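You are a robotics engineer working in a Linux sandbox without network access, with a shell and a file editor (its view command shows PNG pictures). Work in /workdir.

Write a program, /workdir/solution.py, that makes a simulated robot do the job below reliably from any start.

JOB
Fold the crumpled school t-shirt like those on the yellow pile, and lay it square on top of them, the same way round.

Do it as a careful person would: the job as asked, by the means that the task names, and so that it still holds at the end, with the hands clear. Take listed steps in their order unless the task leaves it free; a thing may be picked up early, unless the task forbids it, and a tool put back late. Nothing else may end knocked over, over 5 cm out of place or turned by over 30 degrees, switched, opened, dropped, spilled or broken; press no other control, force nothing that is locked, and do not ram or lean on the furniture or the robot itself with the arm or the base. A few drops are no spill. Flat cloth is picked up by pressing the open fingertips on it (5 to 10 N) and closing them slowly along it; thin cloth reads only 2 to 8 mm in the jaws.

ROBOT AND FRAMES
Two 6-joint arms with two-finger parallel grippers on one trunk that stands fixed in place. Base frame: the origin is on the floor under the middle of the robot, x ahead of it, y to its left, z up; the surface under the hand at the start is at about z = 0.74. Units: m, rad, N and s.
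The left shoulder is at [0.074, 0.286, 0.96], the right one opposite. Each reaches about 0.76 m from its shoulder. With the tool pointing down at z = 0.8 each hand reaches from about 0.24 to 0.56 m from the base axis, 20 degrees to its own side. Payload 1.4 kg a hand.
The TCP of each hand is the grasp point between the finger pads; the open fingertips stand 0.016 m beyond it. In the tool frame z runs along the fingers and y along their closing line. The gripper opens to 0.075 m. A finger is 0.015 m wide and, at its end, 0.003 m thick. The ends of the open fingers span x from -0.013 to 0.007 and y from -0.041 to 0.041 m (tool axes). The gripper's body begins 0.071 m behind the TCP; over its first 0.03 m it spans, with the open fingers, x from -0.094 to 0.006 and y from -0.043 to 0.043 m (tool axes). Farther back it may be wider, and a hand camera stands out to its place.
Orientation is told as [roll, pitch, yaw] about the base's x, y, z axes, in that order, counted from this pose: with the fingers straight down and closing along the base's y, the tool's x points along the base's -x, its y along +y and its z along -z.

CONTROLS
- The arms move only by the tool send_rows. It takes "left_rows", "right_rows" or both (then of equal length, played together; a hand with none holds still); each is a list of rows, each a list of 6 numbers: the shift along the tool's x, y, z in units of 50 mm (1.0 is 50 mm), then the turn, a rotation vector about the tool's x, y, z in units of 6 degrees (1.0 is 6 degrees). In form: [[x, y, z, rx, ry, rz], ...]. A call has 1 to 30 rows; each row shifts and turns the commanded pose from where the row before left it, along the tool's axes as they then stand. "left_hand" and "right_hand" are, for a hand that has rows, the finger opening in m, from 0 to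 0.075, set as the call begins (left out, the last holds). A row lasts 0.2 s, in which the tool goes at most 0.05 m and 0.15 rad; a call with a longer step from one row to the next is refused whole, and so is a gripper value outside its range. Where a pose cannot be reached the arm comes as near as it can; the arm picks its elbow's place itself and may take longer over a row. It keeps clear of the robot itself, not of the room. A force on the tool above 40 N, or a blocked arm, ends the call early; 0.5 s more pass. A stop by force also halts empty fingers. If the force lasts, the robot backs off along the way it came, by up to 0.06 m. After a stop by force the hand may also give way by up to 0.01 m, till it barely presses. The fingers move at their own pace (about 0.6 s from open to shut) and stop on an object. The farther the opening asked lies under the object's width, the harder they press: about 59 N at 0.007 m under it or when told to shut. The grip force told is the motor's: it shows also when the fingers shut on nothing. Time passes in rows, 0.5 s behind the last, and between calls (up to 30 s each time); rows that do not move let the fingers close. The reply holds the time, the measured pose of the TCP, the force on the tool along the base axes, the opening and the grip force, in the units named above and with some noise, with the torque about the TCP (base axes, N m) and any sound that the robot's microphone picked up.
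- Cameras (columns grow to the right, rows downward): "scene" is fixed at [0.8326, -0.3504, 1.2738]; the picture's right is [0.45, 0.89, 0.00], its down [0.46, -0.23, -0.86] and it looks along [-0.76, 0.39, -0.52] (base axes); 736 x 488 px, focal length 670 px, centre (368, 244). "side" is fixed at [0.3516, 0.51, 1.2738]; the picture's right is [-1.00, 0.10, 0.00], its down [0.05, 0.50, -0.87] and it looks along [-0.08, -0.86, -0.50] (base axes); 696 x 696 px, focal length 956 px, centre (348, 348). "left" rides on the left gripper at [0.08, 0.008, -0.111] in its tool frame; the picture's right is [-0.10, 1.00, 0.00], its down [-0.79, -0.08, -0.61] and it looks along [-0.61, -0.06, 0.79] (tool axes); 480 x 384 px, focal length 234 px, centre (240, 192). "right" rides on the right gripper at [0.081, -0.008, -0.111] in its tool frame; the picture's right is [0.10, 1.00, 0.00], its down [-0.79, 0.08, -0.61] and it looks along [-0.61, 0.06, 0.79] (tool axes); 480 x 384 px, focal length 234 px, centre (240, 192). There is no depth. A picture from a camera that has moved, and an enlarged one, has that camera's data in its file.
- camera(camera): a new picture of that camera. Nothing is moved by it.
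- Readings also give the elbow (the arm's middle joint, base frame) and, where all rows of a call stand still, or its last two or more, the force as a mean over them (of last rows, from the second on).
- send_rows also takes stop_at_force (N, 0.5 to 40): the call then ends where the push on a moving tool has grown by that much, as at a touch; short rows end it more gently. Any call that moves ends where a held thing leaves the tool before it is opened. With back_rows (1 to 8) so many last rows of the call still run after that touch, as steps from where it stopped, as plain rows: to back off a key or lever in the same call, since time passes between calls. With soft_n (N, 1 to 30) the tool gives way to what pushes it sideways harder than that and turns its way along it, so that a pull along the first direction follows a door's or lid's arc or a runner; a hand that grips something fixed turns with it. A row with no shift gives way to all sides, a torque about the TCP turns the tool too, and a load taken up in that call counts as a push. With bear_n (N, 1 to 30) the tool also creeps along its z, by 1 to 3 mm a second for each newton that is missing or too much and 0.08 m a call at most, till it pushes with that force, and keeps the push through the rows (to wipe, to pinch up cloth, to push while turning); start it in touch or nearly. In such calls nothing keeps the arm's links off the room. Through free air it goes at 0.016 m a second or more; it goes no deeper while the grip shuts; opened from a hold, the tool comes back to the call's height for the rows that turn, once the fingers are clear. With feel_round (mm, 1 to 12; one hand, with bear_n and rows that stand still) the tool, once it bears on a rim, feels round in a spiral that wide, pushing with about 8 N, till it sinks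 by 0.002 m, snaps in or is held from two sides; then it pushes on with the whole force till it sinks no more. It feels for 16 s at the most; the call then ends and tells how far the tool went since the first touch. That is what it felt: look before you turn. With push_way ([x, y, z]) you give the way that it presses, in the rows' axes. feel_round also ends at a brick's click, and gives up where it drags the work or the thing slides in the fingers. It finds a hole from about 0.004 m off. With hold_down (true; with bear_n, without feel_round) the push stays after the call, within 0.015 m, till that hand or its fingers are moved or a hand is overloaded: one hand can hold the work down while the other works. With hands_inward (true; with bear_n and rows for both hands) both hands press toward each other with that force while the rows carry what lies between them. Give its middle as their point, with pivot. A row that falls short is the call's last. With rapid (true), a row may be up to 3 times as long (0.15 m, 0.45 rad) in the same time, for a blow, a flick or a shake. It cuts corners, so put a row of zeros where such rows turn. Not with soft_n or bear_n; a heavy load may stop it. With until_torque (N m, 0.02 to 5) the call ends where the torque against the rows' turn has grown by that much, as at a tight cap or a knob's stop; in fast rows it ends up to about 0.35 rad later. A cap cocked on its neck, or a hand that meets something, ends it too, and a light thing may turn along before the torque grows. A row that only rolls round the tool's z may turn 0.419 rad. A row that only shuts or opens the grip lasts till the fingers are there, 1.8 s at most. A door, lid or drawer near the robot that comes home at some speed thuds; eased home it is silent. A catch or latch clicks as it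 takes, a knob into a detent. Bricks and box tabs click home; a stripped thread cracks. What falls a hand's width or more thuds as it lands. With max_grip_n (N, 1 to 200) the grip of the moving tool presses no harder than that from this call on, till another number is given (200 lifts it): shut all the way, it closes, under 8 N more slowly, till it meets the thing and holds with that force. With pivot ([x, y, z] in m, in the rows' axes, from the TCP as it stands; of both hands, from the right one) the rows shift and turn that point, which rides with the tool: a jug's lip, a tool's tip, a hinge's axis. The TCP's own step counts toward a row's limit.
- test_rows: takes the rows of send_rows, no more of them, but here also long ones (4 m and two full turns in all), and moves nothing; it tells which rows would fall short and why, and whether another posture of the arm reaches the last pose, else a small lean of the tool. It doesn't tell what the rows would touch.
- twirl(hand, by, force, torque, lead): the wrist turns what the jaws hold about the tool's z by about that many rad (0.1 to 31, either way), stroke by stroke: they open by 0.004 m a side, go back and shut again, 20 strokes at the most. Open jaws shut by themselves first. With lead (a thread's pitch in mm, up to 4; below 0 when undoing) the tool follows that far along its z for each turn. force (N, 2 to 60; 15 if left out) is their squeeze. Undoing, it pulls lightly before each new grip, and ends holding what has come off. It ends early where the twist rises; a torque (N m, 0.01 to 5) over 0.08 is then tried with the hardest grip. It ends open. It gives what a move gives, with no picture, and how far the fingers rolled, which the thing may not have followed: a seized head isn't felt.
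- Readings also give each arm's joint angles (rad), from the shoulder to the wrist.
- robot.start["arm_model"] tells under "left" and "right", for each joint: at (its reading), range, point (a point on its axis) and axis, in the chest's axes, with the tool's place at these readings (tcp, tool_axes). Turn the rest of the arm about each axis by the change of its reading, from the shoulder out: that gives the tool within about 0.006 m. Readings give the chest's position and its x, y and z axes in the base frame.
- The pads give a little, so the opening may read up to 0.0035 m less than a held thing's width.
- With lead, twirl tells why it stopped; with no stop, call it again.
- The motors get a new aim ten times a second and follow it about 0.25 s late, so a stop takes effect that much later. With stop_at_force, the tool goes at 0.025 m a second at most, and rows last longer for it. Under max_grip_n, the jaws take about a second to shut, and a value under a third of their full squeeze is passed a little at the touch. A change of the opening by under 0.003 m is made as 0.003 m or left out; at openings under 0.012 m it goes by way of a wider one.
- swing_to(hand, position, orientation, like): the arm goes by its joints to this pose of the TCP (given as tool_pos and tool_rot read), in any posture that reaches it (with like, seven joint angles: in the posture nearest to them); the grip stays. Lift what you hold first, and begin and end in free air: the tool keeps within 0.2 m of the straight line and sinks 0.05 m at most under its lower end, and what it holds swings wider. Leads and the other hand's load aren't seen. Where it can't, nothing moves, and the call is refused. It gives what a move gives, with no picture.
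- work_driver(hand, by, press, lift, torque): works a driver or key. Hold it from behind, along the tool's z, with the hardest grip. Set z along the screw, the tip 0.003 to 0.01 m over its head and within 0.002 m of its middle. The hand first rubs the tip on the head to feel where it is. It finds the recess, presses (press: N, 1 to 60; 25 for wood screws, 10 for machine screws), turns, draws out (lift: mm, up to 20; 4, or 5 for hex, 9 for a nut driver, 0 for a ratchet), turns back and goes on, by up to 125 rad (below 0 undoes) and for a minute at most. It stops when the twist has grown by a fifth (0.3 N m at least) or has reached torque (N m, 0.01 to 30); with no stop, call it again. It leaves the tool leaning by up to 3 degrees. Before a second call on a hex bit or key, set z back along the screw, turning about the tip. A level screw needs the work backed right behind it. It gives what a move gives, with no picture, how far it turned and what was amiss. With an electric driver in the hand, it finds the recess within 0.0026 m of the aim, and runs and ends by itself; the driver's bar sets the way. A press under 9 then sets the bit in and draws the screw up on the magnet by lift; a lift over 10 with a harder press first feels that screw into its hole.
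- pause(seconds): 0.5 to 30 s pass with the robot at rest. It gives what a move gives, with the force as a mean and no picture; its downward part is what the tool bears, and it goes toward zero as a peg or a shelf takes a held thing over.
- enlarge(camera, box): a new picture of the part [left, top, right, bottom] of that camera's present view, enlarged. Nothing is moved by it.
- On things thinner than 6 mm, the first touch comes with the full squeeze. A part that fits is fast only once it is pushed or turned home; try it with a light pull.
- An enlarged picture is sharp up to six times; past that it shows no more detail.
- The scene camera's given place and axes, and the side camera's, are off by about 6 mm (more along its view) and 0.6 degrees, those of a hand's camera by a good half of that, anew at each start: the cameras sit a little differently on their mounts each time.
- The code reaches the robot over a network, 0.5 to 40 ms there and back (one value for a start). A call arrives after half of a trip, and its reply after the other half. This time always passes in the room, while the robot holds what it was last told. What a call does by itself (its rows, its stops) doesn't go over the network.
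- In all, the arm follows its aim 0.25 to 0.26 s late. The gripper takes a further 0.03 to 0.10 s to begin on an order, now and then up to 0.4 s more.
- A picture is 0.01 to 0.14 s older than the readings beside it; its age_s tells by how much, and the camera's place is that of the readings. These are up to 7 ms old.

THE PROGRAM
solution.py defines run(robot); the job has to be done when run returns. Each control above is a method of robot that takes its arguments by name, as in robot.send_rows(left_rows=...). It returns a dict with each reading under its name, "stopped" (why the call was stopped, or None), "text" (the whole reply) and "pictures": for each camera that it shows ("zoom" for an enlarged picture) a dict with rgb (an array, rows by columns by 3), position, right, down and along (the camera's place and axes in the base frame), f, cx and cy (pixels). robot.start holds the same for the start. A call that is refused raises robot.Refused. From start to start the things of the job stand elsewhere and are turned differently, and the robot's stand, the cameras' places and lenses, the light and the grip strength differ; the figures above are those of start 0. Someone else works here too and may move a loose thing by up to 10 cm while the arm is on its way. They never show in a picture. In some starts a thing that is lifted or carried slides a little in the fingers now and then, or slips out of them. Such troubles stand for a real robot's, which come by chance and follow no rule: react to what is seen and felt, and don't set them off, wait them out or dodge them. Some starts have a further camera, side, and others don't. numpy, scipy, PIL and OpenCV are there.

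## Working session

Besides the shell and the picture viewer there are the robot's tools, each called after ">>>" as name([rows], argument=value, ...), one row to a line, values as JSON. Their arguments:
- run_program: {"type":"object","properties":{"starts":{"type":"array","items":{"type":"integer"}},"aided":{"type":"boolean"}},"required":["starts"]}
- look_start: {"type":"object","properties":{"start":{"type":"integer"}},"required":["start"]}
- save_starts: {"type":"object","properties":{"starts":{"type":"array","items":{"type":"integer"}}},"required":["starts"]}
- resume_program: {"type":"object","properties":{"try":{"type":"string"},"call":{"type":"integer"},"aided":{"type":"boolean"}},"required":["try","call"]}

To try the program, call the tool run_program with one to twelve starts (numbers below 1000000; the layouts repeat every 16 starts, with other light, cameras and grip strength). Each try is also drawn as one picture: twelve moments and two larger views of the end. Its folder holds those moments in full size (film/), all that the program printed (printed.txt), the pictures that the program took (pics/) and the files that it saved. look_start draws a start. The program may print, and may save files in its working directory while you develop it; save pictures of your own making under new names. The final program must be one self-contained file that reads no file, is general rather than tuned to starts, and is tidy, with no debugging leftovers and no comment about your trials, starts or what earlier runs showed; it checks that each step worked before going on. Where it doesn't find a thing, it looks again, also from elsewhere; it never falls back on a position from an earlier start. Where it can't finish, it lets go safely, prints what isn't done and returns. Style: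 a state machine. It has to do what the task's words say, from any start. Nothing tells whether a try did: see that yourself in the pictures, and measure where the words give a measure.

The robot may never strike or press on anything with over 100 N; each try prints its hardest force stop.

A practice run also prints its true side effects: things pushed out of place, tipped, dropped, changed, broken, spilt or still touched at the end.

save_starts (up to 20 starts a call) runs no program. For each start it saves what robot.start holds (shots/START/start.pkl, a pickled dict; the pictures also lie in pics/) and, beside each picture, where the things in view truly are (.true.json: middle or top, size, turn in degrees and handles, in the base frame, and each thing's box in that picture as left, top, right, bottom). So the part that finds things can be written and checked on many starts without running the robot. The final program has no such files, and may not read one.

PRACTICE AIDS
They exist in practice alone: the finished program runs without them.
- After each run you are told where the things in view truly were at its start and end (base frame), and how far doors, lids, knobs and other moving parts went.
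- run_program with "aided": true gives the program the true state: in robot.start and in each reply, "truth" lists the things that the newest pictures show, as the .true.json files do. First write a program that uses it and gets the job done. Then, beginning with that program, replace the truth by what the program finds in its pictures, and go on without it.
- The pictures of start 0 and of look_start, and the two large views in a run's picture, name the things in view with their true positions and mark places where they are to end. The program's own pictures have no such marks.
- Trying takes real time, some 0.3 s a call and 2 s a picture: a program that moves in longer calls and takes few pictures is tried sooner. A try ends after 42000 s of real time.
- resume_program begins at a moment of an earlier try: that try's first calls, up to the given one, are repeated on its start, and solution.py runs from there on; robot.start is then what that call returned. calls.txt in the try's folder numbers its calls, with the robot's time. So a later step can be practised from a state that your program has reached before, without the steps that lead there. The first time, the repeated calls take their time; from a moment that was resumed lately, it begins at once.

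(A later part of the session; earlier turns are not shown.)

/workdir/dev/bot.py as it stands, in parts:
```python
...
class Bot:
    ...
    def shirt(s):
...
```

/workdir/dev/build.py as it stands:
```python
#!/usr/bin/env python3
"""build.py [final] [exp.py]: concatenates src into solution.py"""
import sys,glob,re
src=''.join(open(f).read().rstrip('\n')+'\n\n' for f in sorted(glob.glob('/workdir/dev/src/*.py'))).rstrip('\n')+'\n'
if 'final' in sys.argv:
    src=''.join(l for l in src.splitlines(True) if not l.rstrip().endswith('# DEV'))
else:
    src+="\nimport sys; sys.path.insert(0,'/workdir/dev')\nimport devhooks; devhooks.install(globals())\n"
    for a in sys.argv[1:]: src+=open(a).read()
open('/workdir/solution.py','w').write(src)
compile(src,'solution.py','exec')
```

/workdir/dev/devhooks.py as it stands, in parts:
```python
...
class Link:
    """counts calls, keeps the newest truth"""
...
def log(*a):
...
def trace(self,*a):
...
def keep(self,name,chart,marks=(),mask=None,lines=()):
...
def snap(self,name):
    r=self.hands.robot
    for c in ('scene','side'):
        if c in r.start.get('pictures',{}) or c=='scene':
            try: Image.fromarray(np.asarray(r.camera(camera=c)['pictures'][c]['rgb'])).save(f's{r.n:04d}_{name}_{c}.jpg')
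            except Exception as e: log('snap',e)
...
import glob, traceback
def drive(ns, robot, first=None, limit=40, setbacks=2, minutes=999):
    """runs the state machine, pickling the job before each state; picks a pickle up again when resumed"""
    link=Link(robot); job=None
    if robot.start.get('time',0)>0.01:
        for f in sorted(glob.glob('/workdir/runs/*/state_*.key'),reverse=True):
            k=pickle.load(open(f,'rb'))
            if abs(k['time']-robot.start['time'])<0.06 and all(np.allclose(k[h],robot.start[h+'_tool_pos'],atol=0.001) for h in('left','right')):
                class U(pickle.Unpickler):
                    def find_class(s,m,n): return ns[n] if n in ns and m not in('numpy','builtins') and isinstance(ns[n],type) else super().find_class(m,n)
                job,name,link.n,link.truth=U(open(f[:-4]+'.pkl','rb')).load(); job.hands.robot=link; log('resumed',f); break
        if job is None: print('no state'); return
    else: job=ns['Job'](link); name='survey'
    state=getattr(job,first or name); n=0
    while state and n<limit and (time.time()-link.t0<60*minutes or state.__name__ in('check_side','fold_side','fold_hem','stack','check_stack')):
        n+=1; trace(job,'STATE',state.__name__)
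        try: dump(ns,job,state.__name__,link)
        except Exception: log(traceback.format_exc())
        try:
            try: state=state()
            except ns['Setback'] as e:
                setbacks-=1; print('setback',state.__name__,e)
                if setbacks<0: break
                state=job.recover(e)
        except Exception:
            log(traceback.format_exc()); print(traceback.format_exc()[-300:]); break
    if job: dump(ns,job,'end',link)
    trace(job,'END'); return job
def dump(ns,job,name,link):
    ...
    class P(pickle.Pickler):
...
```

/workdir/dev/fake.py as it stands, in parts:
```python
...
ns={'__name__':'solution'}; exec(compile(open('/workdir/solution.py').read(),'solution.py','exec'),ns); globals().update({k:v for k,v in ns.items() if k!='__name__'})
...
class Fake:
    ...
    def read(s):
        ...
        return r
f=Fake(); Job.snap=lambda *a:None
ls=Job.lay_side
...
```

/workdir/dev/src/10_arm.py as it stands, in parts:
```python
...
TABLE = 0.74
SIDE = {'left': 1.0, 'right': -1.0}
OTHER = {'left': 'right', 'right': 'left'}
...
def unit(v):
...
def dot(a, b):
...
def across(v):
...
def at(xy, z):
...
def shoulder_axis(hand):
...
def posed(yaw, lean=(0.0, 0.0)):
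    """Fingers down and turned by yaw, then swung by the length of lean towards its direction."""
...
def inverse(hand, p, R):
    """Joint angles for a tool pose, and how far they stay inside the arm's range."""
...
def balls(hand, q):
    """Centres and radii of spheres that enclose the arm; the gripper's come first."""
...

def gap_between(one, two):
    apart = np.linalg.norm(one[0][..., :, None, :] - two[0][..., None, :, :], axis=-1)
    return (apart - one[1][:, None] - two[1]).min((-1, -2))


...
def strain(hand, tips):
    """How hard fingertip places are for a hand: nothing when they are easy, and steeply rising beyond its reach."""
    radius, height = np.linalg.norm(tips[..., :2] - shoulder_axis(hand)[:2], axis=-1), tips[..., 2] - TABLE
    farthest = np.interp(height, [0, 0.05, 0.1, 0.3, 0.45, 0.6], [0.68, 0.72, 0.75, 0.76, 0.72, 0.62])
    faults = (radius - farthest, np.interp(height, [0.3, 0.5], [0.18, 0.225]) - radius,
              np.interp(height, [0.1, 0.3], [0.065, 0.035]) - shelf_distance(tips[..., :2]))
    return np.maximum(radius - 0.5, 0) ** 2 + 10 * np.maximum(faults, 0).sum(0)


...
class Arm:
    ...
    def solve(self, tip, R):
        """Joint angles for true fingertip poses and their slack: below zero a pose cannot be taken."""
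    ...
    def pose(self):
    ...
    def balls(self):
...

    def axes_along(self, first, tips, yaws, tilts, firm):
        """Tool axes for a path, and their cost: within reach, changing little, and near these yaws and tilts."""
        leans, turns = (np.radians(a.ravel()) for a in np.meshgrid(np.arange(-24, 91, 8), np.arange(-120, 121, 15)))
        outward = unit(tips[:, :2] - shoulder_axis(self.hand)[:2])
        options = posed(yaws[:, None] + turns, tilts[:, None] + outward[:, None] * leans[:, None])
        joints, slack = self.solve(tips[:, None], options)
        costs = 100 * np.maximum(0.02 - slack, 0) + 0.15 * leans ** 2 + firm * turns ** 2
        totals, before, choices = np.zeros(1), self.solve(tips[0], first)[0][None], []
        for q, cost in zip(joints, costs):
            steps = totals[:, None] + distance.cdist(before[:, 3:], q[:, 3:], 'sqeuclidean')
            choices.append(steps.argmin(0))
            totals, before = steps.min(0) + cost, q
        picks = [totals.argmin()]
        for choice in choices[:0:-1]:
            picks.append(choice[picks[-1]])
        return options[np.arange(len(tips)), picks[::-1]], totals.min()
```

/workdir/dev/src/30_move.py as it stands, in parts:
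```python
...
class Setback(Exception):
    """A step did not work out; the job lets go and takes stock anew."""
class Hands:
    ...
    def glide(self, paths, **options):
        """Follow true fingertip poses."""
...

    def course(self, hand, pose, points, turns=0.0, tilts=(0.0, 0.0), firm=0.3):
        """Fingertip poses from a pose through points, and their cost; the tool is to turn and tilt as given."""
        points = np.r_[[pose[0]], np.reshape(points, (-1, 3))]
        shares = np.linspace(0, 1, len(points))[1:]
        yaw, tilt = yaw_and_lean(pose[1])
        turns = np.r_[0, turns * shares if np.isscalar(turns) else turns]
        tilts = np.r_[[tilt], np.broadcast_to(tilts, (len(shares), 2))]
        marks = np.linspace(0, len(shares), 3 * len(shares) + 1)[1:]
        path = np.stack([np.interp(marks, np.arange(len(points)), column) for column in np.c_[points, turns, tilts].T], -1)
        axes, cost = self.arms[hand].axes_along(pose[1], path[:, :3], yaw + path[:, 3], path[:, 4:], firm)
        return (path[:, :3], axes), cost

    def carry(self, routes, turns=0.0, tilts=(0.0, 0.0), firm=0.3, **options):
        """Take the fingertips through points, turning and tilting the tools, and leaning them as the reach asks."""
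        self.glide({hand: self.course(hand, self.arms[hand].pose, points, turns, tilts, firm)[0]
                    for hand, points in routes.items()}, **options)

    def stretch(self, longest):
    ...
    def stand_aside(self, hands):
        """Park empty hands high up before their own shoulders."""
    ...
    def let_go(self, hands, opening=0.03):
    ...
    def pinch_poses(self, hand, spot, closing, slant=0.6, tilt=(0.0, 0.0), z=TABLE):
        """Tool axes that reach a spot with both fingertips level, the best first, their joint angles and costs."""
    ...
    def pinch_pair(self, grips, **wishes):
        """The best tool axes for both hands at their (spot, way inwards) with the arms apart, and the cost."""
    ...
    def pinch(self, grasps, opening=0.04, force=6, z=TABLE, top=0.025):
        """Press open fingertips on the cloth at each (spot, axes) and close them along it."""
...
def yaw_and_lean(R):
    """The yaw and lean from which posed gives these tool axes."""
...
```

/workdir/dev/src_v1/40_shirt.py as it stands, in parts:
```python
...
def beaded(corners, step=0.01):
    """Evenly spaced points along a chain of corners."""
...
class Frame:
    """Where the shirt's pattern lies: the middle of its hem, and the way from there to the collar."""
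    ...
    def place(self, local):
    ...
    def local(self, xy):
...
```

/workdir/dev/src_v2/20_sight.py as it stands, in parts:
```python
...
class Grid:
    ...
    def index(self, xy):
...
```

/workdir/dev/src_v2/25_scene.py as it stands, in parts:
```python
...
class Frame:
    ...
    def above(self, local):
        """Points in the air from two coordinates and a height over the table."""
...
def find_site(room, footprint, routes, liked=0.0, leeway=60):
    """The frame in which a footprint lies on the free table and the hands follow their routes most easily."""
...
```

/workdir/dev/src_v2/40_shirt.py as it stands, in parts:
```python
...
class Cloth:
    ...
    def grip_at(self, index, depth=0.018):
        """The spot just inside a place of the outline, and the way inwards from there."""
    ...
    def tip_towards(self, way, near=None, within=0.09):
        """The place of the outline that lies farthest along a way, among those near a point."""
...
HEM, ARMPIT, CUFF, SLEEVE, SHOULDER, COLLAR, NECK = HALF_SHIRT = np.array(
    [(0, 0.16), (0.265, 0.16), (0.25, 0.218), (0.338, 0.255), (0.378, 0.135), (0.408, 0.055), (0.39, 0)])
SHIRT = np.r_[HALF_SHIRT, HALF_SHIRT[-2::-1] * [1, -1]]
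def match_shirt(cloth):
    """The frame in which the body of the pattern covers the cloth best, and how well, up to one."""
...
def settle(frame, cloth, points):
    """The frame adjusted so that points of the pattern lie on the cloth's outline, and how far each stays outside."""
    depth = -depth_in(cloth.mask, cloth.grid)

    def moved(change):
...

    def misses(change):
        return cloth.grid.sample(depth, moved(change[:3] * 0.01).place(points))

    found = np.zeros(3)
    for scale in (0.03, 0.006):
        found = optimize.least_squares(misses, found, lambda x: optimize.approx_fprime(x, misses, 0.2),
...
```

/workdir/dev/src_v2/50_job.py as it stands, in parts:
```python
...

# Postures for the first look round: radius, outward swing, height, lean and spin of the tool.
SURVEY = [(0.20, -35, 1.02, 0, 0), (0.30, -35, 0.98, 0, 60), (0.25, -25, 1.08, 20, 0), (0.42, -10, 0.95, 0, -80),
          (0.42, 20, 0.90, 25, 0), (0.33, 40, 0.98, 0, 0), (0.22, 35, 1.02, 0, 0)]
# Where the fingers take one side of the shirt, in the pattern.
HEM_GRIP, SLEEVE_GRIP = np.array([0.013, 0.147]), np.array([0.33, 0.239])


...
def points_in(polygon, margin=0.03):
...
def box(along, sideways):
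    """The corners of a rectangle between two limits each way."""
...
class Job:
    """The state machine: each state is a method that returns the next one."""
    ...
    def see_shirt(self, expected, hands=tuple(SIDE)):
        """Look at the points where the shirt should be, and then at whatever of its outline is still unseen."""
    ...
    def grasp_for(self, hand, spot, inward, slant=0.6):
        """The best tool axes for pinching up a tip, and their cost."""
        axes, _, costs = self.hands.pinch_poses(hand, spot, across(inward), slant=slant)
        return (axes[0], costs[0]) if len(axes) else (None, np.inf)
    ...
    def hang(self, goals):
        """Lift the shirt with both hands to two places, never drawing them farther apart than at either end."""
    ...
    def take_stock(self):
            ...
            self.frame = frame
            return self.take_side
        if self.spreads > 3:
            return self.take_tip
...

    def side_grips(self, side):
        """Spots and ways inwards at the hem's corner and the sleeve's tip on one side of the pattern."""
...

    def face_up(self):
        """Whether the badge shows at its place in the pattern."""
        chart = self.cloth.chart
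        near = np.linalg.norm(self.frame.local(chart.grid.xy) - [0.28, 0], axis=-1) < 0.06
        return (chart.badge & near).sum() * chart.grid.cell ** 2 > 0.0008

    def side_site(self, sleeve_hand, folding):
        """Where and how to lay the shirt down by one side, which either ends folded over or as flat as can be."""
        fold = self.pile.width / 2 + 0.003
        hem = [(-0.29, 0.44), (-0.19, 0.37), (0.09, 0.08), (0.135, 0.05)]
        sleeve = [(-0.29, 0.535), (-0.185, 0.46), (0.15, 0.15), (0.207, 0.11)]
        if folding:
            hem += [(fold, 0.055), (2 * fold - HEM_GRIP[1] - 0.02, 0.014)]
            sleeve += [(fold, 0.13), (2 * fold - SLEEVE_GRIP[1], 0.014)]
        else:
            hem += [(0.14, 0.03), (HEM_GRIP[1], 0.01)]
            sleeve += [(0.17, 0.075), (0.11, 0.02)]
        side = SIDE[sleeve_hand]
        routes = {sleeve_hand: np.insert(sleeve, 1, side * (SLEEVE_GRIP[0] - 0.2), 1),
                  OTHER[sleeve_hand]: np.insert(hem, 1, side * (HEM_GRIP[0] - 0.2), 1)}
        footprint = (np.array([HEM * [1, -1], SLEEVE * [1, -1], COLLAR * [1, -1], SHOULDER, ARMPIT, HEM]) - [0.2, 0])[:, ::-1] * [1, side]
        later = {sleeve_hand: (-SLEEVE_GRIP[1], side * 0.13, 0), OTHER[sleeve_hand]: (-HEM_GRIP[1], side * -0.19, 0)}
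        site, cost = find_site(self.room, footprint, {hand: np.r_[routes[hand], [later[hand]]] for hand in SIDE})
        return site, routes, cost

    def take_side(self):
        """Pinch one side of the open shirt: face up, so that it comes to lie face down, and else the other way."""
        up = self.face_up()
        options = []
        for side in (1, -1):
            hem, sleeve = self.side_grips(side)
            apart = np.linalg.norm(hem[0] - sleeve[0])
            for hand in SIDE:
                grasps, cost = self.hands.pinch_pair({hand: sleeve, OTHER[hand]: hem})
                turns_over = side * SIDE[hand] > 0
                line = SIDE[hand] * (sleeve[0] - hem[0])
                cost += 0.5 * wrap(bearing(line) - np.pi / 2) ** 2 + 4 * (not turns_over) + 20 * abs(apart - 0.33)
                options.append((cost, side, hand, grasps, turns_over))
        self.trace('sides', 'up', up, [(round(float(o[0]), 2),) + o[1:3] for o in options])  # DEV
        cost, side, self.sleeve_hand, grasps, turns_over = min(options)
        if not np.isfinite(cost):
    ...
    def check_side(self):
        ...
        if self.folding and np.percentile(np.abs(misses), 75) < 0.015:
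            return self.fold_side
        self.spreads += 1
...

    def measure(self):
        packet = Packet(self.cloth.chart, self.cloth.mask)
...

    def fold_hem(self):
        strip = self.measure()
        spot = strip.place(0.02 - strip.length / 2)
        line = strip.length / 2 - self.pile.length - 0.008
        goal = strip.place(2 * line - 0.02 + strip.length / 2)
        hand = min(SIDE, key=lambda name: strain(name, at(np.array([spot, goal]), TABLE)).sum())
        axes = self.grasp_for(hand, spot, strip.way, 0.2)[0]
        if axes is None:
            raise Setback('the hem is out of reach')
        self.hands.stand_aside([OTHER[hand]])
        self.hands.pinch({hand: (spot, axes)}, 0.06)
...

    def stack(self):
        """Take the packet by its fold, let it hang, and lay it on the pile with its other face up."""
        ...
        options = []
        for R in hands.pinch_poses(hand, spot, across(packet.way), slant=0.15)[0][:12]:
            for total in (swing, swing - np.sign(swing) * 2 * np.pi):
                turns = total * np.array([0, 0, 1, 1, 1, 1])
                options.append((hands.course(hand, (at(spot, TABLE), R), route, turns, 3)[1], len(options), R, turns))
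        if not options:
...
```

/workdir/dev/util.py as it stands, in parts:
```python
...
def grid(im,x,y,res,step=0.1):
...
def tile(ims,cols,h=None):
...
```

```bash
cd /workdir; python - <<'E'
p='/workdir/dev/src/50_job.py'; s=open(p).read()
s=s.replace('''# Where the fingers take one side of the shirt, in the pattern.
HEM_GRIP, SLEEVE_GRIP = np.array([0.013, 0.147]), np.array([0.33, 0.239])
''','')
s=s.replace('''        axes, _, costs = self.hands.pinch_poses(hand, spot, across(inward), slant=slant)''','''        axes, _, costs = self.hands.pinch_poses(hand, spot, across(inward), slant)''')
s=s.replace("            return self.take_side\n        if self.spreads > 3:","            return self.take_hem\n        if self.spreads > 3:")
a=s.index('    def side_grips('); b=s.index('    def measure(')
new='''    def face_up(self):
        """Whether the badge shows at its place in the pattern."""
        chart = self.cloth.chart
        near = np.linalg.norm(self.frame.local(chart.grid.xy) - [0.28, 0], axis=-1) < 0.08
        return (chart.badge & near).sum() * chart.grid.cell ** 2 > 0.0005

    def take_hem(self):
        """Pinch both corners of the hem."""
        cloth, frame = self.cloth, self.frame
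        corners = [cloth.grip_at(cloth.tip_towards(frame.axes.T @ (-1, side), frame.place(HEM * [1, side]), 0.06))
                   for side in (1, -1)]
        options = [self.hands.pinch_pair(dict(zip(SIDE, corners[::side]))) + (side,) for side in (1, -1)]
        grasps, cost, side = min(options, key=lambda option: option[1])
        if grasps is None or not np.isfinite(cost):
            return self.take_tip
        self.span = np.linalg.norm(corners[0][0] - corners[1][0])
        self.laying_away = (side > 0) == P.get('up', self.face_up())
        self.trace('hem', round(cost, 2), side, 'away', self.laying_away, 'span', self.span)  # DEV
        self.hands.pinch(grasps)
        return self.lay_flat

    def lay_flat(self):
        """Hold the shirt up by its hem, and draw it down on the table, face down and with the collar trailing."""
        hands, sign, span = self.hands, 1 if self.laying_away else -1, self.span + P.get('wider', 0.0)
        profile = [(-0.2, 0.44), (-0.17, 0.37), (0.14, 0.08), (0.2, P.get('drop', 0.04))]
        routes = {hand: np.insert(profile, 1, sign * side * span / 2, 1) for hand, side in SIDE.items()}
        later = {hand: np.r_[routes[hand], [(-0.13, sign * side * 0.24, 0), (0.17, sign * side * 0.15, 0)]]
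                 for hand, side in SIDE.items()}
        site, cost = find_site(self.room, SHIRT * [-1, 1] + [0.21, 0], later, 0 if self.laying_away else np.pi)
        self.trace('lay site', site.origin, site.way, round(cost, 2))  # DEV
        self.hang({hand: site.above(route[0]) for hand, route in routes.items()})
        self.snap('hem')  # DEV
        hands.carry({hand: site.above(route[1:]) for hand, route in routes.items()}, firm=0.1, step=0.04,
                    tilts=-site.way * np.array([[0], [0.3], [P.get('back', 0.5)]]))
        hands.let_go(list(SIDE))
        self.frame = Frame(site.place((0.21, 0)), -site.way)
        self.see_shirt(points_in(self.frame.place(SHIRT)))
        return self.check_lay

    def check_lay(self):
        """Fit the pattern to the sides and shoulders of the shirt."""
        half = np.r_[beaded(np.array([(0.04, 0.155), (0.2, 0.155)]), 0.02), beaded(HALF_SHIRT[4:], 0.01)]
        self.frame, misses = settle(self.frame, self.cloth, np.r_[half, half * [1, -1]])
        self.trace('lay', self.frame.origin, self.frame.way, 'up', self.face_up(), (misses[::2] * 1000).round())  # DEV
        self.keep('laid', self.cloth.chart, [], self.cloth.mask, [(self.frame.place(SHIRT), (0, 255, 0))])  # DEV
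        if self.face_up():
            return self.take_hem
        self.sides = [1, -1]
        return self.fold_side

    # ---- folding

    def fold_plan(self, hand, spot, shift, landing, slant):
        """The cost, tool axes and fingertip path for turning a flap over by a spot of it."""
        way, reach = unit(shift), np.linalg.norm(shift)
        shares, lifts = np.array([0.15, 0.5, 0.8, 1]), np.array([0.15, 0.28, 0.17, 0])
        route = at(spot + shares[:, None] * shift, TABLE + landing + lifts * reach)
        tilts = way * np.array([[0.4], [0], [-0.5], [-P.get('tilt', 0.8)]])
        options = [(np.inf, None, None)]
        for axes, _, cost in list(zip(*self.hands.pinch_poses(hand, spot, across(way), slant, 0.5 * way)))[:24:4]:
            path, effort = self.hands.course(hand, (at(spot, TABLE), axes), route, tilts=tilts, firm=1)
            options.append((cost + effort, axes, path))
        return min(options, key=lambda option: option[0])

    def fold(self, spot, shift, landing=0.025, opening=0.04, slant=1.0):
        """Pinch a flap at a spot and lay that spot down so far away, turning the tool with the cloth."""
        hands = self.hands
        plans = {hand: self.fold_plan(hand, spot, shift, landing, slant) for hand in SIDE}
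        hand = min(SIDE, key=lambda name: plans[name][0])
        cost, axes, path = plans[hand]
        self.trace('fold', hand, spot, shift, round(cost, 2), axes is not None and yaw_and_lean(axes), axes is not None and yaw_and_lean(path[1][-1]))  # DEV
        if cost > 20:
            raise Setback('a flap is out of reach')
        if gap_between(balls(hand, hands[hand].solve(*path)[0]), hands[OTHER[hand]].balls).min() < 0.04:
            hands.stand_aside([OTHER[hand]])
        hands.pinch({hand: (spot, axes)}, opening)
        hands.glide({hand: path}, step=0.035)
        hands.let_go([hand])

    def fold_side(self):
        """Fold in one side: the sleeve, and then the side's lower end."""
        frame, side = self.frame, self.sides.pop(0)
        line = self.pile.width / 2 + 0.005
        for along in P.get('order', (0.3, 0.04)):
            cloth = self.cloth
            spot = cloth.grip_at(cloth.tip_towards(side * frame.axes[1], frame.place((along, side * (0.25 if along > 0.24 else 0.16))), 0.06 if along > 0.24 else 0.01))[0]
            reach = side * frame.local(spot)[1] - line
            if reach > 0.012:
                self.fold(spot, -side * frame.axes[1] * (2 * reach - 0.012))
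                self.see_shirt(points_in(frame.place(box((0, 0.41), (-0.17, 0.17)))))
                self.keep('fold', self.cloth.chart, [spot], self.cloth.mask, [(frame.place(box((0, 0.41), (-line, line))), (0, 255, 0))])  # DEV
        return self.fold_side if self.sides else self.fold_hem

'''
s=s[:a]+new+s[b:]
a=s.index('    def fold_hem('); b=s.index('    def stack(')
s=s[:a]+'''    def fold_hem(self):
        strip = self.measure()
        spot = strip.place(0.02 - strip.length / 2)
        reach = strip.length - self.pile.length - 0.008 - 0.02
        self.fold(spot, strip.way * (2 * reach - 0.015), 0.04, P.get('hem_opening', 0.07), 0.3)
        self.see_shirt(points_in(strip.place(np.array([-0.05, -0.05, 0.21, 0.21]), np.array([-0.1, 0.1, 0.1, -0.1]))))
        self.measure()
        return self.stack

'''+s[b:]
s=s.replace("hands.pinch_poses(hand, spot, across(packet.way), slant=0.15)","hands.pinch_poses(hand, spot, across(packet.way), 0.15)")
s=s.replace("route, turns, 3)","route, turns, firm=3)")
s=s.replace("# Postures for the first look","P = {}\n# Postures for the first look")
open(p,'w').write(s)
p='/workdir/dev/src/40_shirt.py'; s=open(p).read()
s=s.replace("for scale in (0.03, 0.006):","for scale in (0.03, 0.015):")
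open(p,'w').write(s)
p='/workdir/dev/devhooks.py'; s=open(p).read()
s=s.replace("def drive(ns, robot, first=None, limit=40, setbacks=2, minutes=999):","def drive(ns, robot, first=None, limit=40, setbacks=2, minutes=999, stop=(), prep=None):")
s=s.replace("if abs(k['time']-robot.start['time'])<0.06 and all(np.allclose(k[h],robot.start[h+'_tool_pos'],atol=0.001) for h in('left','right')):","if abs(k['time']-robot.start['time'])<0.6 and all(np.allclose(k[h],robot.start.get(h+'_tool_pos',k[h]),atol=0.002) for h in('left','right')):")
s=s.replace("log('resumed',f); break","log('resumed',f,robot.start['time'],list(robot.start)); job.origin=getattr(job,'origin',f); break")
s=s.replace("    state=getattr(job,first or name); n=0\n","    if prep: first=prep(job) or first\n    state=getattr(job,first or name); n=0\n")
s=s.replace("while state and n<limit and (","while state and n<limit and not (n and state.__name__ in stop) and (")
s=s.replace("    if job: dump(ns,job,'end',link)","    if job: dump(ns,job,state.__name__ if state else 'end',link)")
s=s.replace("        if c in r.start.get('pictures',{}) or c=='scene':","        if 1:")
open(p,'w').write(s)
E
cat > dev/exp3.py <<'E'
def run(robot):
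    def prep(job):
        P.update(up='start9' in job.origin)
    devhooks.drive(globals(),robot,'take_hem',limit=3,setbacks=0,prep=prep)
E
python dev/build.py dev/exp3.py; cat > /tmp/t.py <<'E'
import sys,os; sys.argv=['x','0']
src=open('/workdir/dev/fake.py').read()
exec(src[:src.index('f=Fake()')])
import devhooks,pickle
def test(path,states,**p):
    class U(pickle.Unpickler):
        def find_class(s,m,n): return ns[n] if n in ns and m not in('numpy','builtins') and isinstance(ns[n],type) else super().find_class(m,n)
    job=U(open(path,'rb')).load()[0]; f=Fake(); f.span=1
    for h in SIDE: f.pose[h]=job.hands[h].aim; job.hands[h].white=np.array([190,180,160.])
    job.hands.robot=devhooks.Link(f); Job.snap=lambda *a:None; ns['P'].update(p)
    def see(j,*a,**k):
        f.cloth=j.frame.place(SHIRT); return see0(j,*a,**k)
    Job.see_shirt=see
    for s in states: getattr(job,s)()
see0=Job.see_shirt
test('/workdir/runs/010_start2/state_0070_take_side.pkl',['take_hem','lay_flat','check_lay','fold_side','fold_side'],up=False)
test('/workdir/runs/010_start9/state_0095_take_side.pkl',['take_hem','lay_flat','check_lay','fold_side','fold_side'],up=True)
E
python /tmp/t.py; grep -v truth /tmp/fake_start0/log.txt | grep -v '^  ' | cut -c1-260
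```

```text
ARMS 11.7 -0.053
ARMS 15.4 -0.053
ARMS 16.1 -0.024
[0 0s 0] hem 0.04 1 away False span 0.27983005625390817
[0 0s 0] travel conflict [ 0.039  0.028  0.018  0.009  0.004 -0.    -0.001 -0.001  0.002  0.007  0.014  0.024  0.035  0.048  0.064  0.081]
[6 8s 0] lay site [ 0.444 -0.004] [-1.  0.] 0.03
[10 17s 1] travel conflict [0.075 0.059 0.046 0.036 0.027 0.015 0.007 0.003 0.005 0.01  0.018 0.023 0.027 0.032 0.038 0.042]
[15 24s 1] lay [0.2   0.003] [0.998 0.055] up False [-5. -3.  0.  3. -6. -4. -3. -1. -1. -3.  1. -1. -4. -6. -9. -3.  8.  7.  6.  5.  3.  2. -2.]
[15 24s 2] fold left [0.542 0.234] [ 0.012 -0.225] 0.93 (np.float64(1.363953457615039), array([-0.072, -0.342])) (np.float64(1.363953457615039), array([0.678, 0.373]))
[29 44s 3] fold left [0.231 0.141] [ 0.004 -0.074] 0.88 (np.float64(-1.2540404203764564), array([0., 0.])) (np.float64(-1.2540404203764564), array([0.04 , 0.687]))
[43 61s 4] fold right [ 0.507 -0.191] [-0.012  0.225] 0.8 (np.float64(-1.2540404203764552), array([-0.136,  0.415])) (np.float64(-1.2540404203764552), array([ 0.597, -0.373]))
[53 72s 5] fold right [ 0.256 -0.141] [-0.005  0.098] 0.41 (np.float64(1.6257528454141883), array([-0.024,  0.436])) (np.float64(1.6257528454141883), array([ 0.21 , -0.575]))
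[0 0s 0] hem 0.09 1 away True span 0.2757021327595362
[4 4s 0] lay site [0.444 0.212] [ 0.94  -0.342] 0.06
[14 17s 2] lay [0.636 0.126] [-0.929  0.369] up False [ 3.  3.  3.  1. 20. 21. 11. -7. -5. -0. -2. -7. 11. 11. 10. 11.  3. -1.  0.  1.  2.  3.  2.]
[14 17s 2] fold left [0.238 0.034] [0.096 0.243] 0.59 (np.float64(-1.6868024590898278), array([0.061, 0.52 ])) (np.float64(-1.6868024590898278), array([-0.017, -0.767]))
[24 28s 3] fold right [ 0.537 -0.003] [0.041 0.102] 1.61 (np.float64(1.1929908067008161), array([0.193, 0.487])) (np.float64(1.1929908067008161), array([0.811, 0.109]))
[34 40s 4] fold left [0.435 0.473] [-0.108 -0.273] 0.67 (np.float64(1.192990806700816), array([-0.097, -0.243])) (np.float64(0.9311914189016667), array([0.164, 0.793]))
[44 54s 5] fold left [0.643 0.249] [-0.011 -0.028] 2.71 (np.float64(1.978388970098264), array([ 0.242, -0.561])) (np.float64(1.7165895822991146), array([0.572, 0.705]))
```

```bash
cd /workdir; sed -n 1,22p /tmp/fake_start0/log.txt | cut -c1-230
```

```text
[0 0s 0] hem 0.04 1 away False span 0.27983005625390817
[0 0s 0] travel conflict [ 0.039  0.028  0.018  0.009  0.004 -0.    -0.001 -0.001  0.002  0.007  0.014  0.024  0.035  0.048  0.064  0.081]
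   1 2.7s dt2.7 real0 l n11 tip[0.299 0.334 0.981] lag[0. 0. 0.] F[0, 0, 0] w0.075 | r n11 tip[ 0.3   -0.337  0.982] lag[ 0. -0.  0.] F[0, 0, 0] w0.075 ['rapid'] 
   2 4.2s dt1.5 real0 l n5 tip[0.438 0.18  0.81 ] lag[0. 0. 0.] F[0, 0, 0] w0.04 ['rapid', 'left_hand'] 
   3 5.7s dt1.5 real0 r n5 tip[ 0.404 -0.098  0.81 ] lag[ 0. -0.  0.] F[0, 0, 0] w0.04 ['rapid', 'right_hand'] 
   4 6.8s dt1.1 real0 l n3 tip[0.438 0.18  0.745] lag[0. 0. 0.] F[0, 0, 0] w0.04 | r n3 tip[ 0.404 -0.098  0.745] lag[ 0. -0.  0.] F[0, 0, 0] w0.04 [] 
   5 7.7s dt0.9 real0 l n2 tip[0.438 0.18  0.745] lag[0. 0. 0.] F[0, 0, 0] w0.04 | r n2 tip[ 0.404 -0.098  0.745] lag[ 0. -0.  0.] F[0, 0, 0] w0.04 ['bear_n'] 
   6 8.4s dt0.7 real0 l n1 tip[0.438 0.18  0.745] lag[0. 0. 6.] F[0, 0, 0] w0.003 | r n1 tip[ 0.404 -0.098  0.745] lag[ 0. -0.  6.] F[0, 0, 0] w0.003 ['max_grip_n', 'left_hand', 'right_hand'] 
[6 8s 0] lay site [ 0.444 -0.004] [-1.  0.] 0.03
   7 11.7s dt3.3 real0 l n14 tip[0.644 0.136 1.186] lag[0. 0. 6.] F[0, 0, 0] w0.003 | r n14 tip[ 0.644 -0.144  1.186] lag[0. 0. 6.] F[0, 0, 0] w0.003 [] 
   8 15.4s dt3.7 real0 l n16 tip[0.244 0.136 0.78 ] lag[-0.  0.  0.] F[0, 0, 0] w0.003 | r n16 tip[ 0.244 -0.144  0.78 ] lag[ 0. -0.  0.] F[0, 0, 0] w0.003 [] 
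   9 16.1s dt0.7 real0 l n1 tip[0.244 0.136 0.78 ] lag[-0.  0.  0.] F[0, 0, 0] w0.03 | r n1 tip[ 0.244 -0.144  0.78 ] lag[ 0. -0.  0.] F[0, 0, 0] w0.03 ['left_hand', 'right_hand'] 
   10 17.4s dt1.3 real0 l n4 tip[0.244 0.136 0.85 ] lag[-0.  0.  0.] F[0, 0, 0] w0.03 | r n4 tip[ 0.244 -0.144  0.85 ] lag[ 0. -0.  0.] F[0, 0, 0] w0.03 [] 
[10 17s 1] travel conflict [0.075 0.059 0.046 0.036 0.027 0.015 0.007 0.003 0.005 0.01  0.018 0.023 0.027 0.032 0.038 0.042]
   11 18.9s dt1.5 real0 l n5 tip[0.299 0.334 0.981] lag[0. 0. 0.] F[0, 0, 0] w0.03 | r n5 tip[ 0.3   -0.337  0.982] lag[0. 0. 0.] F[0, 0, 0] w0.03 ['rapid'] 
   12 22.0s dt3.1 real0 r n13 tip[0.358 0.059 1.14 ] lag[ 0. -0.  0.] F[0, 0, 0] w0.075 ['rapid', 'right_hand'] 
   13 24.1s dt2.1 real0 l n8 tip[0.437 0.181 1.096] lag[0. 0. 0.] F[0, 0, 0] w0.075 ['rapid', 'left_hand'] 
[15 24s 1] lay [0.2   0.003] [0.998 0.055] up False [-5. -3.  0.  3. -6. -4. -3. -1. -1. -3.  1. -1. -4. -6. -9. -3.  8.  7.  6.  5.  3.  2. -2.]
[15 24s 1] laid truth [[0.505, -0.04500000000000004, 0.74], [0.49787473442727104, 0.04596308979505842, 0.74], [0.40666358622424736, 0.03498270113514852, 0.74], [0.3433762341637442, 0.02059353233481416, 0.74]] [0.3750199101939958, 
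[15 24s 2] fold left [0.542 0.234] [ 0.012 -0.225] 0.93 (np.float64(1.363953457615039), array([-0.072, -0.342])) (np.float64(1.363953457615039), array([0.678, 0.373]))
   16 27.0s dt2.9 real0 r n12 tip[ 0.3   -0.337  0.982] lag[-0.  0.  0.] F[0, 0, 0] w0.075 ['rapid'] 
   17 29.9s dt2.9 real0 l n12 tip[0.542 0.234 0.81 ] lag[0. 0. 0.] F[0, 0, 0] w0.04 ['rapid', 'left_hand'] 
```

```bash
cd /workdir; cat > /tmp/t2.py <<'E'
exec(open('/tmp/t.py').read().split("test('/workdir")[0])
sr=Fake.send_rows
def send(s,**k):
    r=sr(s,**k); print(round(s.t,1),[(inverse(h,*s.pose[h])[0].round(2),np.round(yaw_and_lean(s.pose[h][1])[0],2),yaw_and_lean(s.pose[h][1])[1].round(2)) for h in SIDE]); return r
Fake.send_rows=send
test('/workdir/runs/010_start2/state_0070_take_side.pkl',['take_hem','lay_flat'],up=False)
E
python /tmp/t2.py | sed 's/array//g; s/np.float64//g' | head -14
```

```text
2.7 [(([ 0.15, -0.  ,  1.75,  1.35, -0.  ,  0.  ]), (0.15), ([0.04, 0.01])), (([-0.15,  0.  ,  1.75,  1.35, -0.  , -0.  ]), (-0.15), ([ 0.04, -0.01]))]
4.2 [(([-0.39,  0.67,  1.54,  0.87,  0.01,  0.61]), (-1.0), ([ 0.06, -0.01])), (([-0.15,  0.  ,  1.75,  1.35, -0.  , -0.  ]), (-0.15), ([ 0.04, -0.01]))]
5.7 [(([-0.39,  0.67,  1.54,  0.87,  0.01,  0.61]), (-1.0), ([ 0.06, -0.01])), (([ 0.55,  0.78,  1.37,  1.01, -0.01, -0.16]), (0.7), ([-0.  , -0.02]))]
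6.8 [(([-0.39,  0.79,  1.61,  0.68,  0.01,  0.61]), (-1.0), ([ 0.06, -0.01])), (([ 0.55,  0.89,  1.45,  0.82, -0.01, -0.16]), (0.7), ([-0.  , -0.02]))]
7.7 [(([-0.39,  0.79,  1.61,  0.68,  0.01,  0.61]), (-1.0), ([ 0.06, -0.01])), (([ 0.55,  0.89,  1.45,  0.82, -0.01, -0.16]), (0.7), ([-0.  , -0.02]))]
8.4 [(([-0.39,  0.79,  1.61,  0.68,  0.01,  0.61]), (-1.0), ([ 0.06, -0.01])), (([ 0.55,  0.89,  1.45,  0.82, -0.01, -0.16]), (0.7), ([-0.  , -0.02]))]
11.7 [(([-0.36,  0.62,  0.55,  0.79,  0.09,  0.83]), (-1.13), ([ 1.15, -0.31])), (([ 0.31,  0.5 ,  0.88,  0.51, -0.06, -0.55]), (0.82), ([1.21, 0.3 ]))]
ARMS 11.7 -0.053
15.4 [(([-1.02,  0.43,  2.17,  0.63,  0.32,  0.1 ]), (-1.13), ([0.23, 0.24])), (([ 0.97,  0.32,  2.31,  0.5 , -0.35, -0.12]), (1.09), ([ 0.29, -0.2 ]))]
ARMS 15.4 -0.053
16.1 [(([-1.02,  0.43,  2.17,  0.63,  0.32,  0.1 ]), (-1.13), ([0.23, 0.24])), (([ 0.97,  0.32,  2.31,  0.5 , -0.35, -0.12]), (1.09), ([ 0.29, -0.2 ]))]
ARMS 16.1 -0.024
17.4 [(([-0.84, -0.02,  2.29,  0.67,  0.03,  0.3 ]), (-1.14), ([ 0.16, -0.13])), (([ 0.77, -0.12,  2.41,  0.58, -0.03, -0.32]), (1.09), ([0.22, 0.17]))]
18.9 [(([ 0.15,  0.  ,  1.75,  1.35, -0.  ,  0.  ]), (0.15), ([0.04, 0.01])), (([-0.15, -0.  ,  1.75,  1.35, -0.  ,  0.  ]), (-0.15), ([ 0.04, -0.01]))]
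```

```bash
cd /workdir; python - <<'E'
p='/workdir/dev/src/10_arm.py'; s=open(p).read()
s=s.replace('''    def axes_along(self, first, tips, yaws, tilts, firm):
        """Tool axes for a path, and their cost: within reach, changing little, and near these yaws and tilts."""''','''    def axes_along(self, first, tips, yaws, tilts, firm, other):
        """Tool axes for a path, and their cost: in reach, clear of the other arm, steady, near these yaws and tilts."""''')
s=s.replace('''        totals, before, choices =''','''        if other is not None:
            centres, radii = balls(self.hand, joints)
            gaps = gap_between((centres[..., :15, :], radii[:15]), (other[0][..., None, :18, :], other[1][:18]))
            costs += 30 * np.maximum(0.025 - gaps, 0)
        totals, before, choices =''')
open(p,'w').write(s)
p='/workdir/dev/src/30_move.py'; s=open(p).read()
s=s.replace("tilts=(0.0, 0.0), firm=0.3):\n        \"\"\"Fingertip","tilts=(0.0, 0.0), firm=0.3, other=None):\n        \"\"\"Fingertip")
s=s.replace("path[:, 4:], firm)","path[:, 4:], firm, other)")
s=s.replace('''        self.glide({hand: self.course(hand, self.arms[hand].pose, points, turns, tilts, firm)[0]
                    for hand, points in routes.items()}, **options)
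''','''        paths, order = {}, list(routes)
        for hand in order + order[:-1]:
            other = self.arms[OTHER[hand]]
            body = None if other.hand in routes else other.balls
            if other.hand in paths:
                body = balls(other.hand, other.solve(*paths[other.hand])[0])
            paths[hand] = self.course(hand, self.arms[hand].pose, routes[hand], turns, tilts, firm, body)[0]
        self.glide(paths, **options)
''')
open(p,'w').write(s)
E
python dev/build.py dev/exp3.py; time python /tmp/t.py;  python /tmp/t2.py | sed 's/array//g; s/np.float64//g' | sed -n 7,10p
```

```text
ARMS 11.7 -0.025
ARMS 16.4 -0.025
ARMS 17.1 -0.009
11.7 [(([-0.36,  0.62,  0.55,  0.79,  0.09,  0.83]), (-1.13), ([ 1.15, -0.31])), (([ 0.31,  0.5 ,  0.88,  0.51, -0.06, -0.55]), (0.82), ([1.21, 0.3 ]))]
ARMS 11.7 -0.025
16.4 [(([-1.02,  0.43,  2.17,  0.63,  0.32,  0.1 ]), (-1.13), ([0.23, 0.24])), (([ 0.85,  0.38,  2.2 ,  0.66, -0.33,  0.56]), (0.31), ([ 0.18, -0.29]))]
ARMS 16.4 -0.025
real	0m13.138s
user	0m12.806s
sys	0m0.763s
```

```bash
cd /workdir; python - <<'E'
p='/workdir/dev/src/10_arm.py'; s=open(p).read()
old=s[s.index("        leans, turns = (np.radians(a.ravel()) for a in np.meshgrid(np.arange(-24"):s.index("        if other is not None:")]
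new='''        leans, shares = np.radians(np.r_[-20:91:10, -15:31:15, -15:31:15]), np.repeat([0, 0.5, 1], [12, 4, 4])
        outward = unit(tips[:, :2] - shoulder_axis(self.hand)[:2])
        turns = np.repeat(np.radians(np.arange(-120, 121, 15)), len(leans))
        leans = np.tile(shares[:, None] * tilts[:, None] + leans[:, None] * outward[:, None], (len(turns) // len(leans), 1))
        options = posed(yaws[:, None] + turns, leans)
        joints, slack = self.solve(tips[:, None], options)
        costs = 100 * np.maximum(0.02 - slack, 0) + 0.3 * ((leans - tilts[:, None]) ** 2).sum(-1) + firm * turns ** 2
'''
s=s.replace(old,new)
s=s.replace('''def gap_between(one, two):
    apart = np.linalg.norm(one[0][..., :, None, :] - two[0][..., None, :, :], axis=-1)
    return (apart - one[1][:, None] - two[1]).min((-1, -2))''','''def gap_between(one, two):
    squares = dot(one[0], one[0])[..., None] + dot(two[0], two[0])[..., None, :] - 2 * one[0] @ np.swapaxes(two[0], -1, -2)
    return (np.sqrt(np.abs(squares)) - one[1][:, None] - two[1]).min((-1, -2))''')
open(p,'w').write(s)
E
python dev/build.py dev/exp3.py; time python /tmp/t.py;  python /tmp/t2.py | sed 's/array//g; s/np.float64//g' | sed -n 7,10p; cat > /tmp/t3.py <<'E'
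exec(open('/tmp/t.py').read().split("test('/workdir")[0])
import cProfile,pstats
cProfile.run("test('/workdir/runs/010_start2/state_0070_take_side.pkl',['take_hem','lay_flat','check_lay','fold_side'],up=False)",'/tmp/p')
pstats.Stats('/tmp/p').sort_stats('cumtime').print_stats(28)
E
python /tmp/t3.py | tail -34 | cut -c1-150
```

```text
12.5 [(([-0.38,  0.63,  0.54,  0.86,  0.11,  1.34]), (-1.65), ([ 1.08, -0.29])), (([ 0.36,  0.65,  0.56,  0.89, -0.1 , -1.57]), (1.87), ([1.01, 0.25]))]
16.2 [(([-0.89,  0.25,  2.33,  0.5 ,  0.01,  0.77]), (-1.66), ([ 0.05, -0.04])), (([ 0.85,  0.26,  2.34,  0.55, -0.01, -1.03]), (1.87), ([ 0.  , -0.01]))]
16.9 [(([-0.89,  0.25,  2.33,  0.5 ,  0.01,  0.77]), (-1.66), ([ 0.05, -0.04])), (([ 0.85,  0.26,  2.34,  0.55, -0.01, -1.03]), (1.87), ([ 0.  , -0.01]))]
17.8 [(([-0.89,  0.08,  2.2 ,  0.8 ,  0.01,  0.77]), (-1.66), ([ 0.05, -0.04])), (([ 0.85,  0.08,  2.21,  0.86, -0.01, -1.03]), (1.87), ([ 0.  , -0.01]))]
   Ordered by: cumulative time
   List reduced from 826 to 28 due to restriction <28>

   ncalls  tottime  percall  cumtime  percall filename:lineno(function)
     11/1    0.000    0.000    5.803    5.803 {built-in method builtins.exec}
        1    0.000    0.000    5.802    5.802 <string>:5(test)
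        1    0.000    0.000    3.601    3.601 solution.py:1260(fold_side)
        3    0.000    0.000    2.804    0.935 <string>:11(see)
        3    0.000    0.000    2.804    0.935 solution.py:1048(see_shirt)
        4    0.008    0.002    2.242    0.560 solution.py:824(look)
        1    0.000    0.000    1.796    1.796 solution.py:1202(lay_flat)
       29    0.002    0.000    1.735    0.060 solution.py:712(course)
       29    0.045    0.002    1.719    0.059 solution.py:229(axes_along)
       86    0.003    0.000    1.595    0.019 solution.py:207(solve)
        2    0.000    0.000    1.487    0.744 solution.py:1245(fold)
        4    0.001    0.000    1.249    0.312 solution.py:1233(fold_plan)
       10    0.610    0.061    1.085    0.109 solution.py:803(_best_lookout)
      281    0.024    0.000    0.983    0.003 solution.py:191(_offset)
      291    0.111    0.000    0.978    0.003 solution.py:164(error_basis)
       41    0.009    0.000    0.954    0.023 /workdir/dev/devhooks.py:11(g)
      379    0.128    0.000    0.953    0.003 solution.py:131(own_gap)
       10    0.000    0.000    0.932    0.093 solution.py:785(view)
      100    0.030    0.000    0.897    0.009 solution.py:199(command)
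      582    0.073    0.000    0.820    0.001 solution.py:155(joint_effects)
        5    0.000    0.000    0.784    0.157 solution.py:724(carry)
    12653    0.703    0.000    0.703    0.000 {method 'reduce' of 'numpy.ufunc' objects}
     1129    0.107    0.000    0.615    0.001 solution.py:74(forward)
      527    0.118    0.000    0.603    0.001 solution.py:114(balls)
       10    0.065    0.006    0.593    0.059 <string>:41(camera)
     1109    0.148    0.000    0.506    0.000 solution.py:95(inverse)
       31    0.005    0.000    0.474    0.015 solution.py:642(send)


real	0m14.898s
user	0m14.739s
sys	0m0.644s
```

```bash
cd /workdir; sed -i 's/for hand, route in routes.items()}, firm=0.1, step=0.04,/for hand, route in routes.items()}, firm=0.5, step=0.04,/' dev/src/50_job.py; python - <<'E'
p='/workdir/dev/src/10_arm.py'; s=open(p).read()
s=s.replace("return np.maximum(radius - 0.5, 0) ** 2 + 10","return (radius - np.clip(radius, 0.3, 0.5)) ** 2 + 10")
open(p,'w').write(s)
E
python dev/build.py dev/exp3.py; python /tmp/t.py
```

```text
(no output)
```

>>> resume_program(try="010_start2", call=70, aided=true)

```text
start 2: the program ran to its end; ended at 95 s after 0 calls; force stops 0; side effects: none; picture: runs/011_start2/film.png
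truly, at the start (base frame, m): yellow school t-shirt middle [0.399, -0.026, 0.77], its own corners (two of the hem, then the upper outer ends) [[0.363, -0.026, 0.741], [0.353, 0.032, 0.742], [0.347, -0.009, 0.763], [0.432, -0.014, 0.741]], the middle of its top edge [0.411, 0.046, 0.743], 21% lying open; folded school t-shirt middle [0.305, -0.415, 0.771], turned -89.0 degrees; folded school t-shirt middle [0.315, -0.411, 0.75], turned -91.0 degrees
truly, at the end (base frame, m): yellow school t-shirt middle [0.604, 0.019, 0.748], its own corners (two of the hem, then the upper outer ends) [[0.393, -0.103, 0.742], [0.426, 0.196, 0.752], [0.705, 0.229, 0.748], [0.671, -0.223, 0.759]], the middle of its top edge [0.736, 0.01, 0.742], 73% lying open
te()
               ~~~~~^^
  File "solution.py", line 1190, in take_hem
    corners = [cloth.grip_at(cloth.tip_towards(frame.axes.T @ (-1, side), frame.place(HEM * [1, side]), 0.06))
                                               ^^^^^^^^^^
AttributeError: 'NoneType' object has no attribute 'axes'
```

>>> resume_program(try="010_start9", call=95, aided=true)

```text
start 9: the program ran to its end; ended at 125 s after 0 calls; force stops 0; side effects: none; picture: runs/012_start9/film.png
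truly, at the start (base frame, m): yellow school t-shirt middle [0.317, 0.301, 0.77], its own corners (two of the hem, then the upper outer ends) [[0.285, 0.318, 0.741], [0.304, 0.374, 0.742], [0.279, 0.34, 0.763], [0.351, 0.296, 0.741]], the middle of its top edge [0.361, 0.359, 0.743], 21% lying open; folded school t-shirt middle [0.305, -0.115, 0.771], turned -89.0 degrees; folded school t-shirt middle [0.315, -0.111, 0.75], turned -91.0 degrees
truly, at the end (base frame, m): yellow school t-shirt middle [0.547, 0.238, 0.745], its own corners (two of the hem, then the upper outer ends) [[0.337, 0.376, 0.742], [0.352, 0.077, 0.75], [0.633, 0.0, 0.743], [0.63, 0.485, 0.752]], the middle of its top edge [0.564, 0.235, 0.746], 73% lying open; folded school t-shirt middle [0.305, -0.115, 0.771], turned -89.0 degrees; folded school t-shirt middle [0.315, -0.111, 0.75], turned -91.0 degrees
te()
               ~~~~~^^
  File "solution.py", line 1190, in take_hem
    corners = [cloth.grip_at(cloth.tip_towards(frame.axes.T @ (-1, side), frame.place(HEM * [1, side]), 0.06))
                                               ^^^^^^^^^^
AttributeError: 'NoneType' object has no attribute 'axes'
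```

```bash
cd /workdir; ls -lat --time-style=full-iso runs | head -5
```

```text
total 164
drwxr-xr-x  4 agent agent 4096 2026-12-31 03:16:50.070864992 +0000 012_start9
drwxr-xr-x 41 agent agent 4096 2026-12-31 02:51:55.102932130 +0000 .
drwxr-xr-x  4 agent agent 4096 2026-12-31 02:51:02.130934509 +0000 011_start2
drwxr-xr-x  4 agent agent 4096 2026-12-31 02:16:34.195027377 +0000 010_start9
```

```bash
cd /workdir; cat > dev/exp3.py <<'E'
def run(robot):
    def prep(job):
        P.update(up='start9' in job.origin)
        job.frame=match_shirt(job.cloth)[0]
    devhooks.drive(globals(),robot,'take_hem',limit=3,setbacks=0,prep=prep)
E
python dev/build.py dev/exp3.py; cat runs/011_start2/log.txt | head -3 | cut -c1-500; rm -f runs/011_start2/state_* runs/012_start9/state_*
```

```text
resumed /workdir/runs/010_start2/state_0070_take_stock.key 95.4 ['stopped', 'text', 'time', 'left_tool_pos', 'left_tool_rot', 'left_force', 'left_torque', 'left_width', 'left_finger_force', 'left_joint angles', 'left_elbow', 'right_tool_pos', 'right_tool_rot', 'right_force', 'right_torque', 'right_width', 'right_finger_force', 'right_joint angles', 'right_elbow', 'chest position', 'chest axes', 'taken', 'truth', 'pictures', 'arm_model']
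[70 95s 0] STATE take_hem
Traceback (most recent call last):
```

>>> resume_program(try="010_start2", call=70, aided=true)

```text
start 2: the program ran to its end; ended at 124 s after 17 calls; force stops 0; side effects: none; picture: runs/013_start2/film.png
truly, at the start (base frame, m): yellow school t-shirt middle [0.399, -0.026, 0.77], its own corners (two of the hem, then the upper outer ends) [[0.363, -0.026, 0.741], [0.353, 0.032, 0.742], [0.347, -0.009, 0.763], [0.432, -0.014, 0.741]], the middle of its top edge [0.411, 0.046, 0.743], 21% lying open; folded school t-shirt middle [0.305, -0.415, 0.771], turned -89.0 degrees; folded school t-shirt middle [0.315, -0.411, 0.75], turned -91.0 degrees
truly, at the end (base frame, m): yellow school t-shirt middle [0.44, -0.009, 0.745], its own corners (two of the hem, then the upper outer ends) [[0.218, -0.16, 0.742], [0.22, 0.153, 0.752], [0.525, 0.179, 0.741], [0.545, -0.198, 0.741]], the middle of its top edge [0.637, -0.014, 0.742], 91% lying open
```

>>> resume_program(try="010_start9", call=95, aided=true)

```text
start 9: the program ran to its end; ended at 148 s after 13 calls; force stops 0; side effects: none; picture: runs/014_start9/film.png
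truly, at the start (base frame, m): yellow school t-shirt middle [0.317, 0.301, 0.77], its own corners (two of the hem, then the upper outer ends) [[0.285, 0.318, 0.741], [0.304, 0.374, 0.742], [0.279, 0.34, 0.763], [0.351, 0.296, 0.741]], the middle of its top edge [0.361, 0.359, 0.743], 21% lying open; folded school t-shirt middle [0.305, -0.115, 0.771], turned -89.0 degrees; folded school t-shirt middle [0.315, -0.111, 0.75], turned -91.0 degrees
truly, at the end (base frame, m): yellow school t-shirt middle [0.466, 0.209, 0.747], its own corners (two of the hem, then the upper outer ends) [[0.676, 0.279, 0.756], [0.578, 0.022, 0.764], [0.299, 0.132, 0.769], [0.431, 0.415, 0.741]], the middle of its top edge [0.284, 0.282, 0.745], 80% lying open; folded school t-shirt middle [0.305, -0.115, 0.771], turned -89.0 degrees
```

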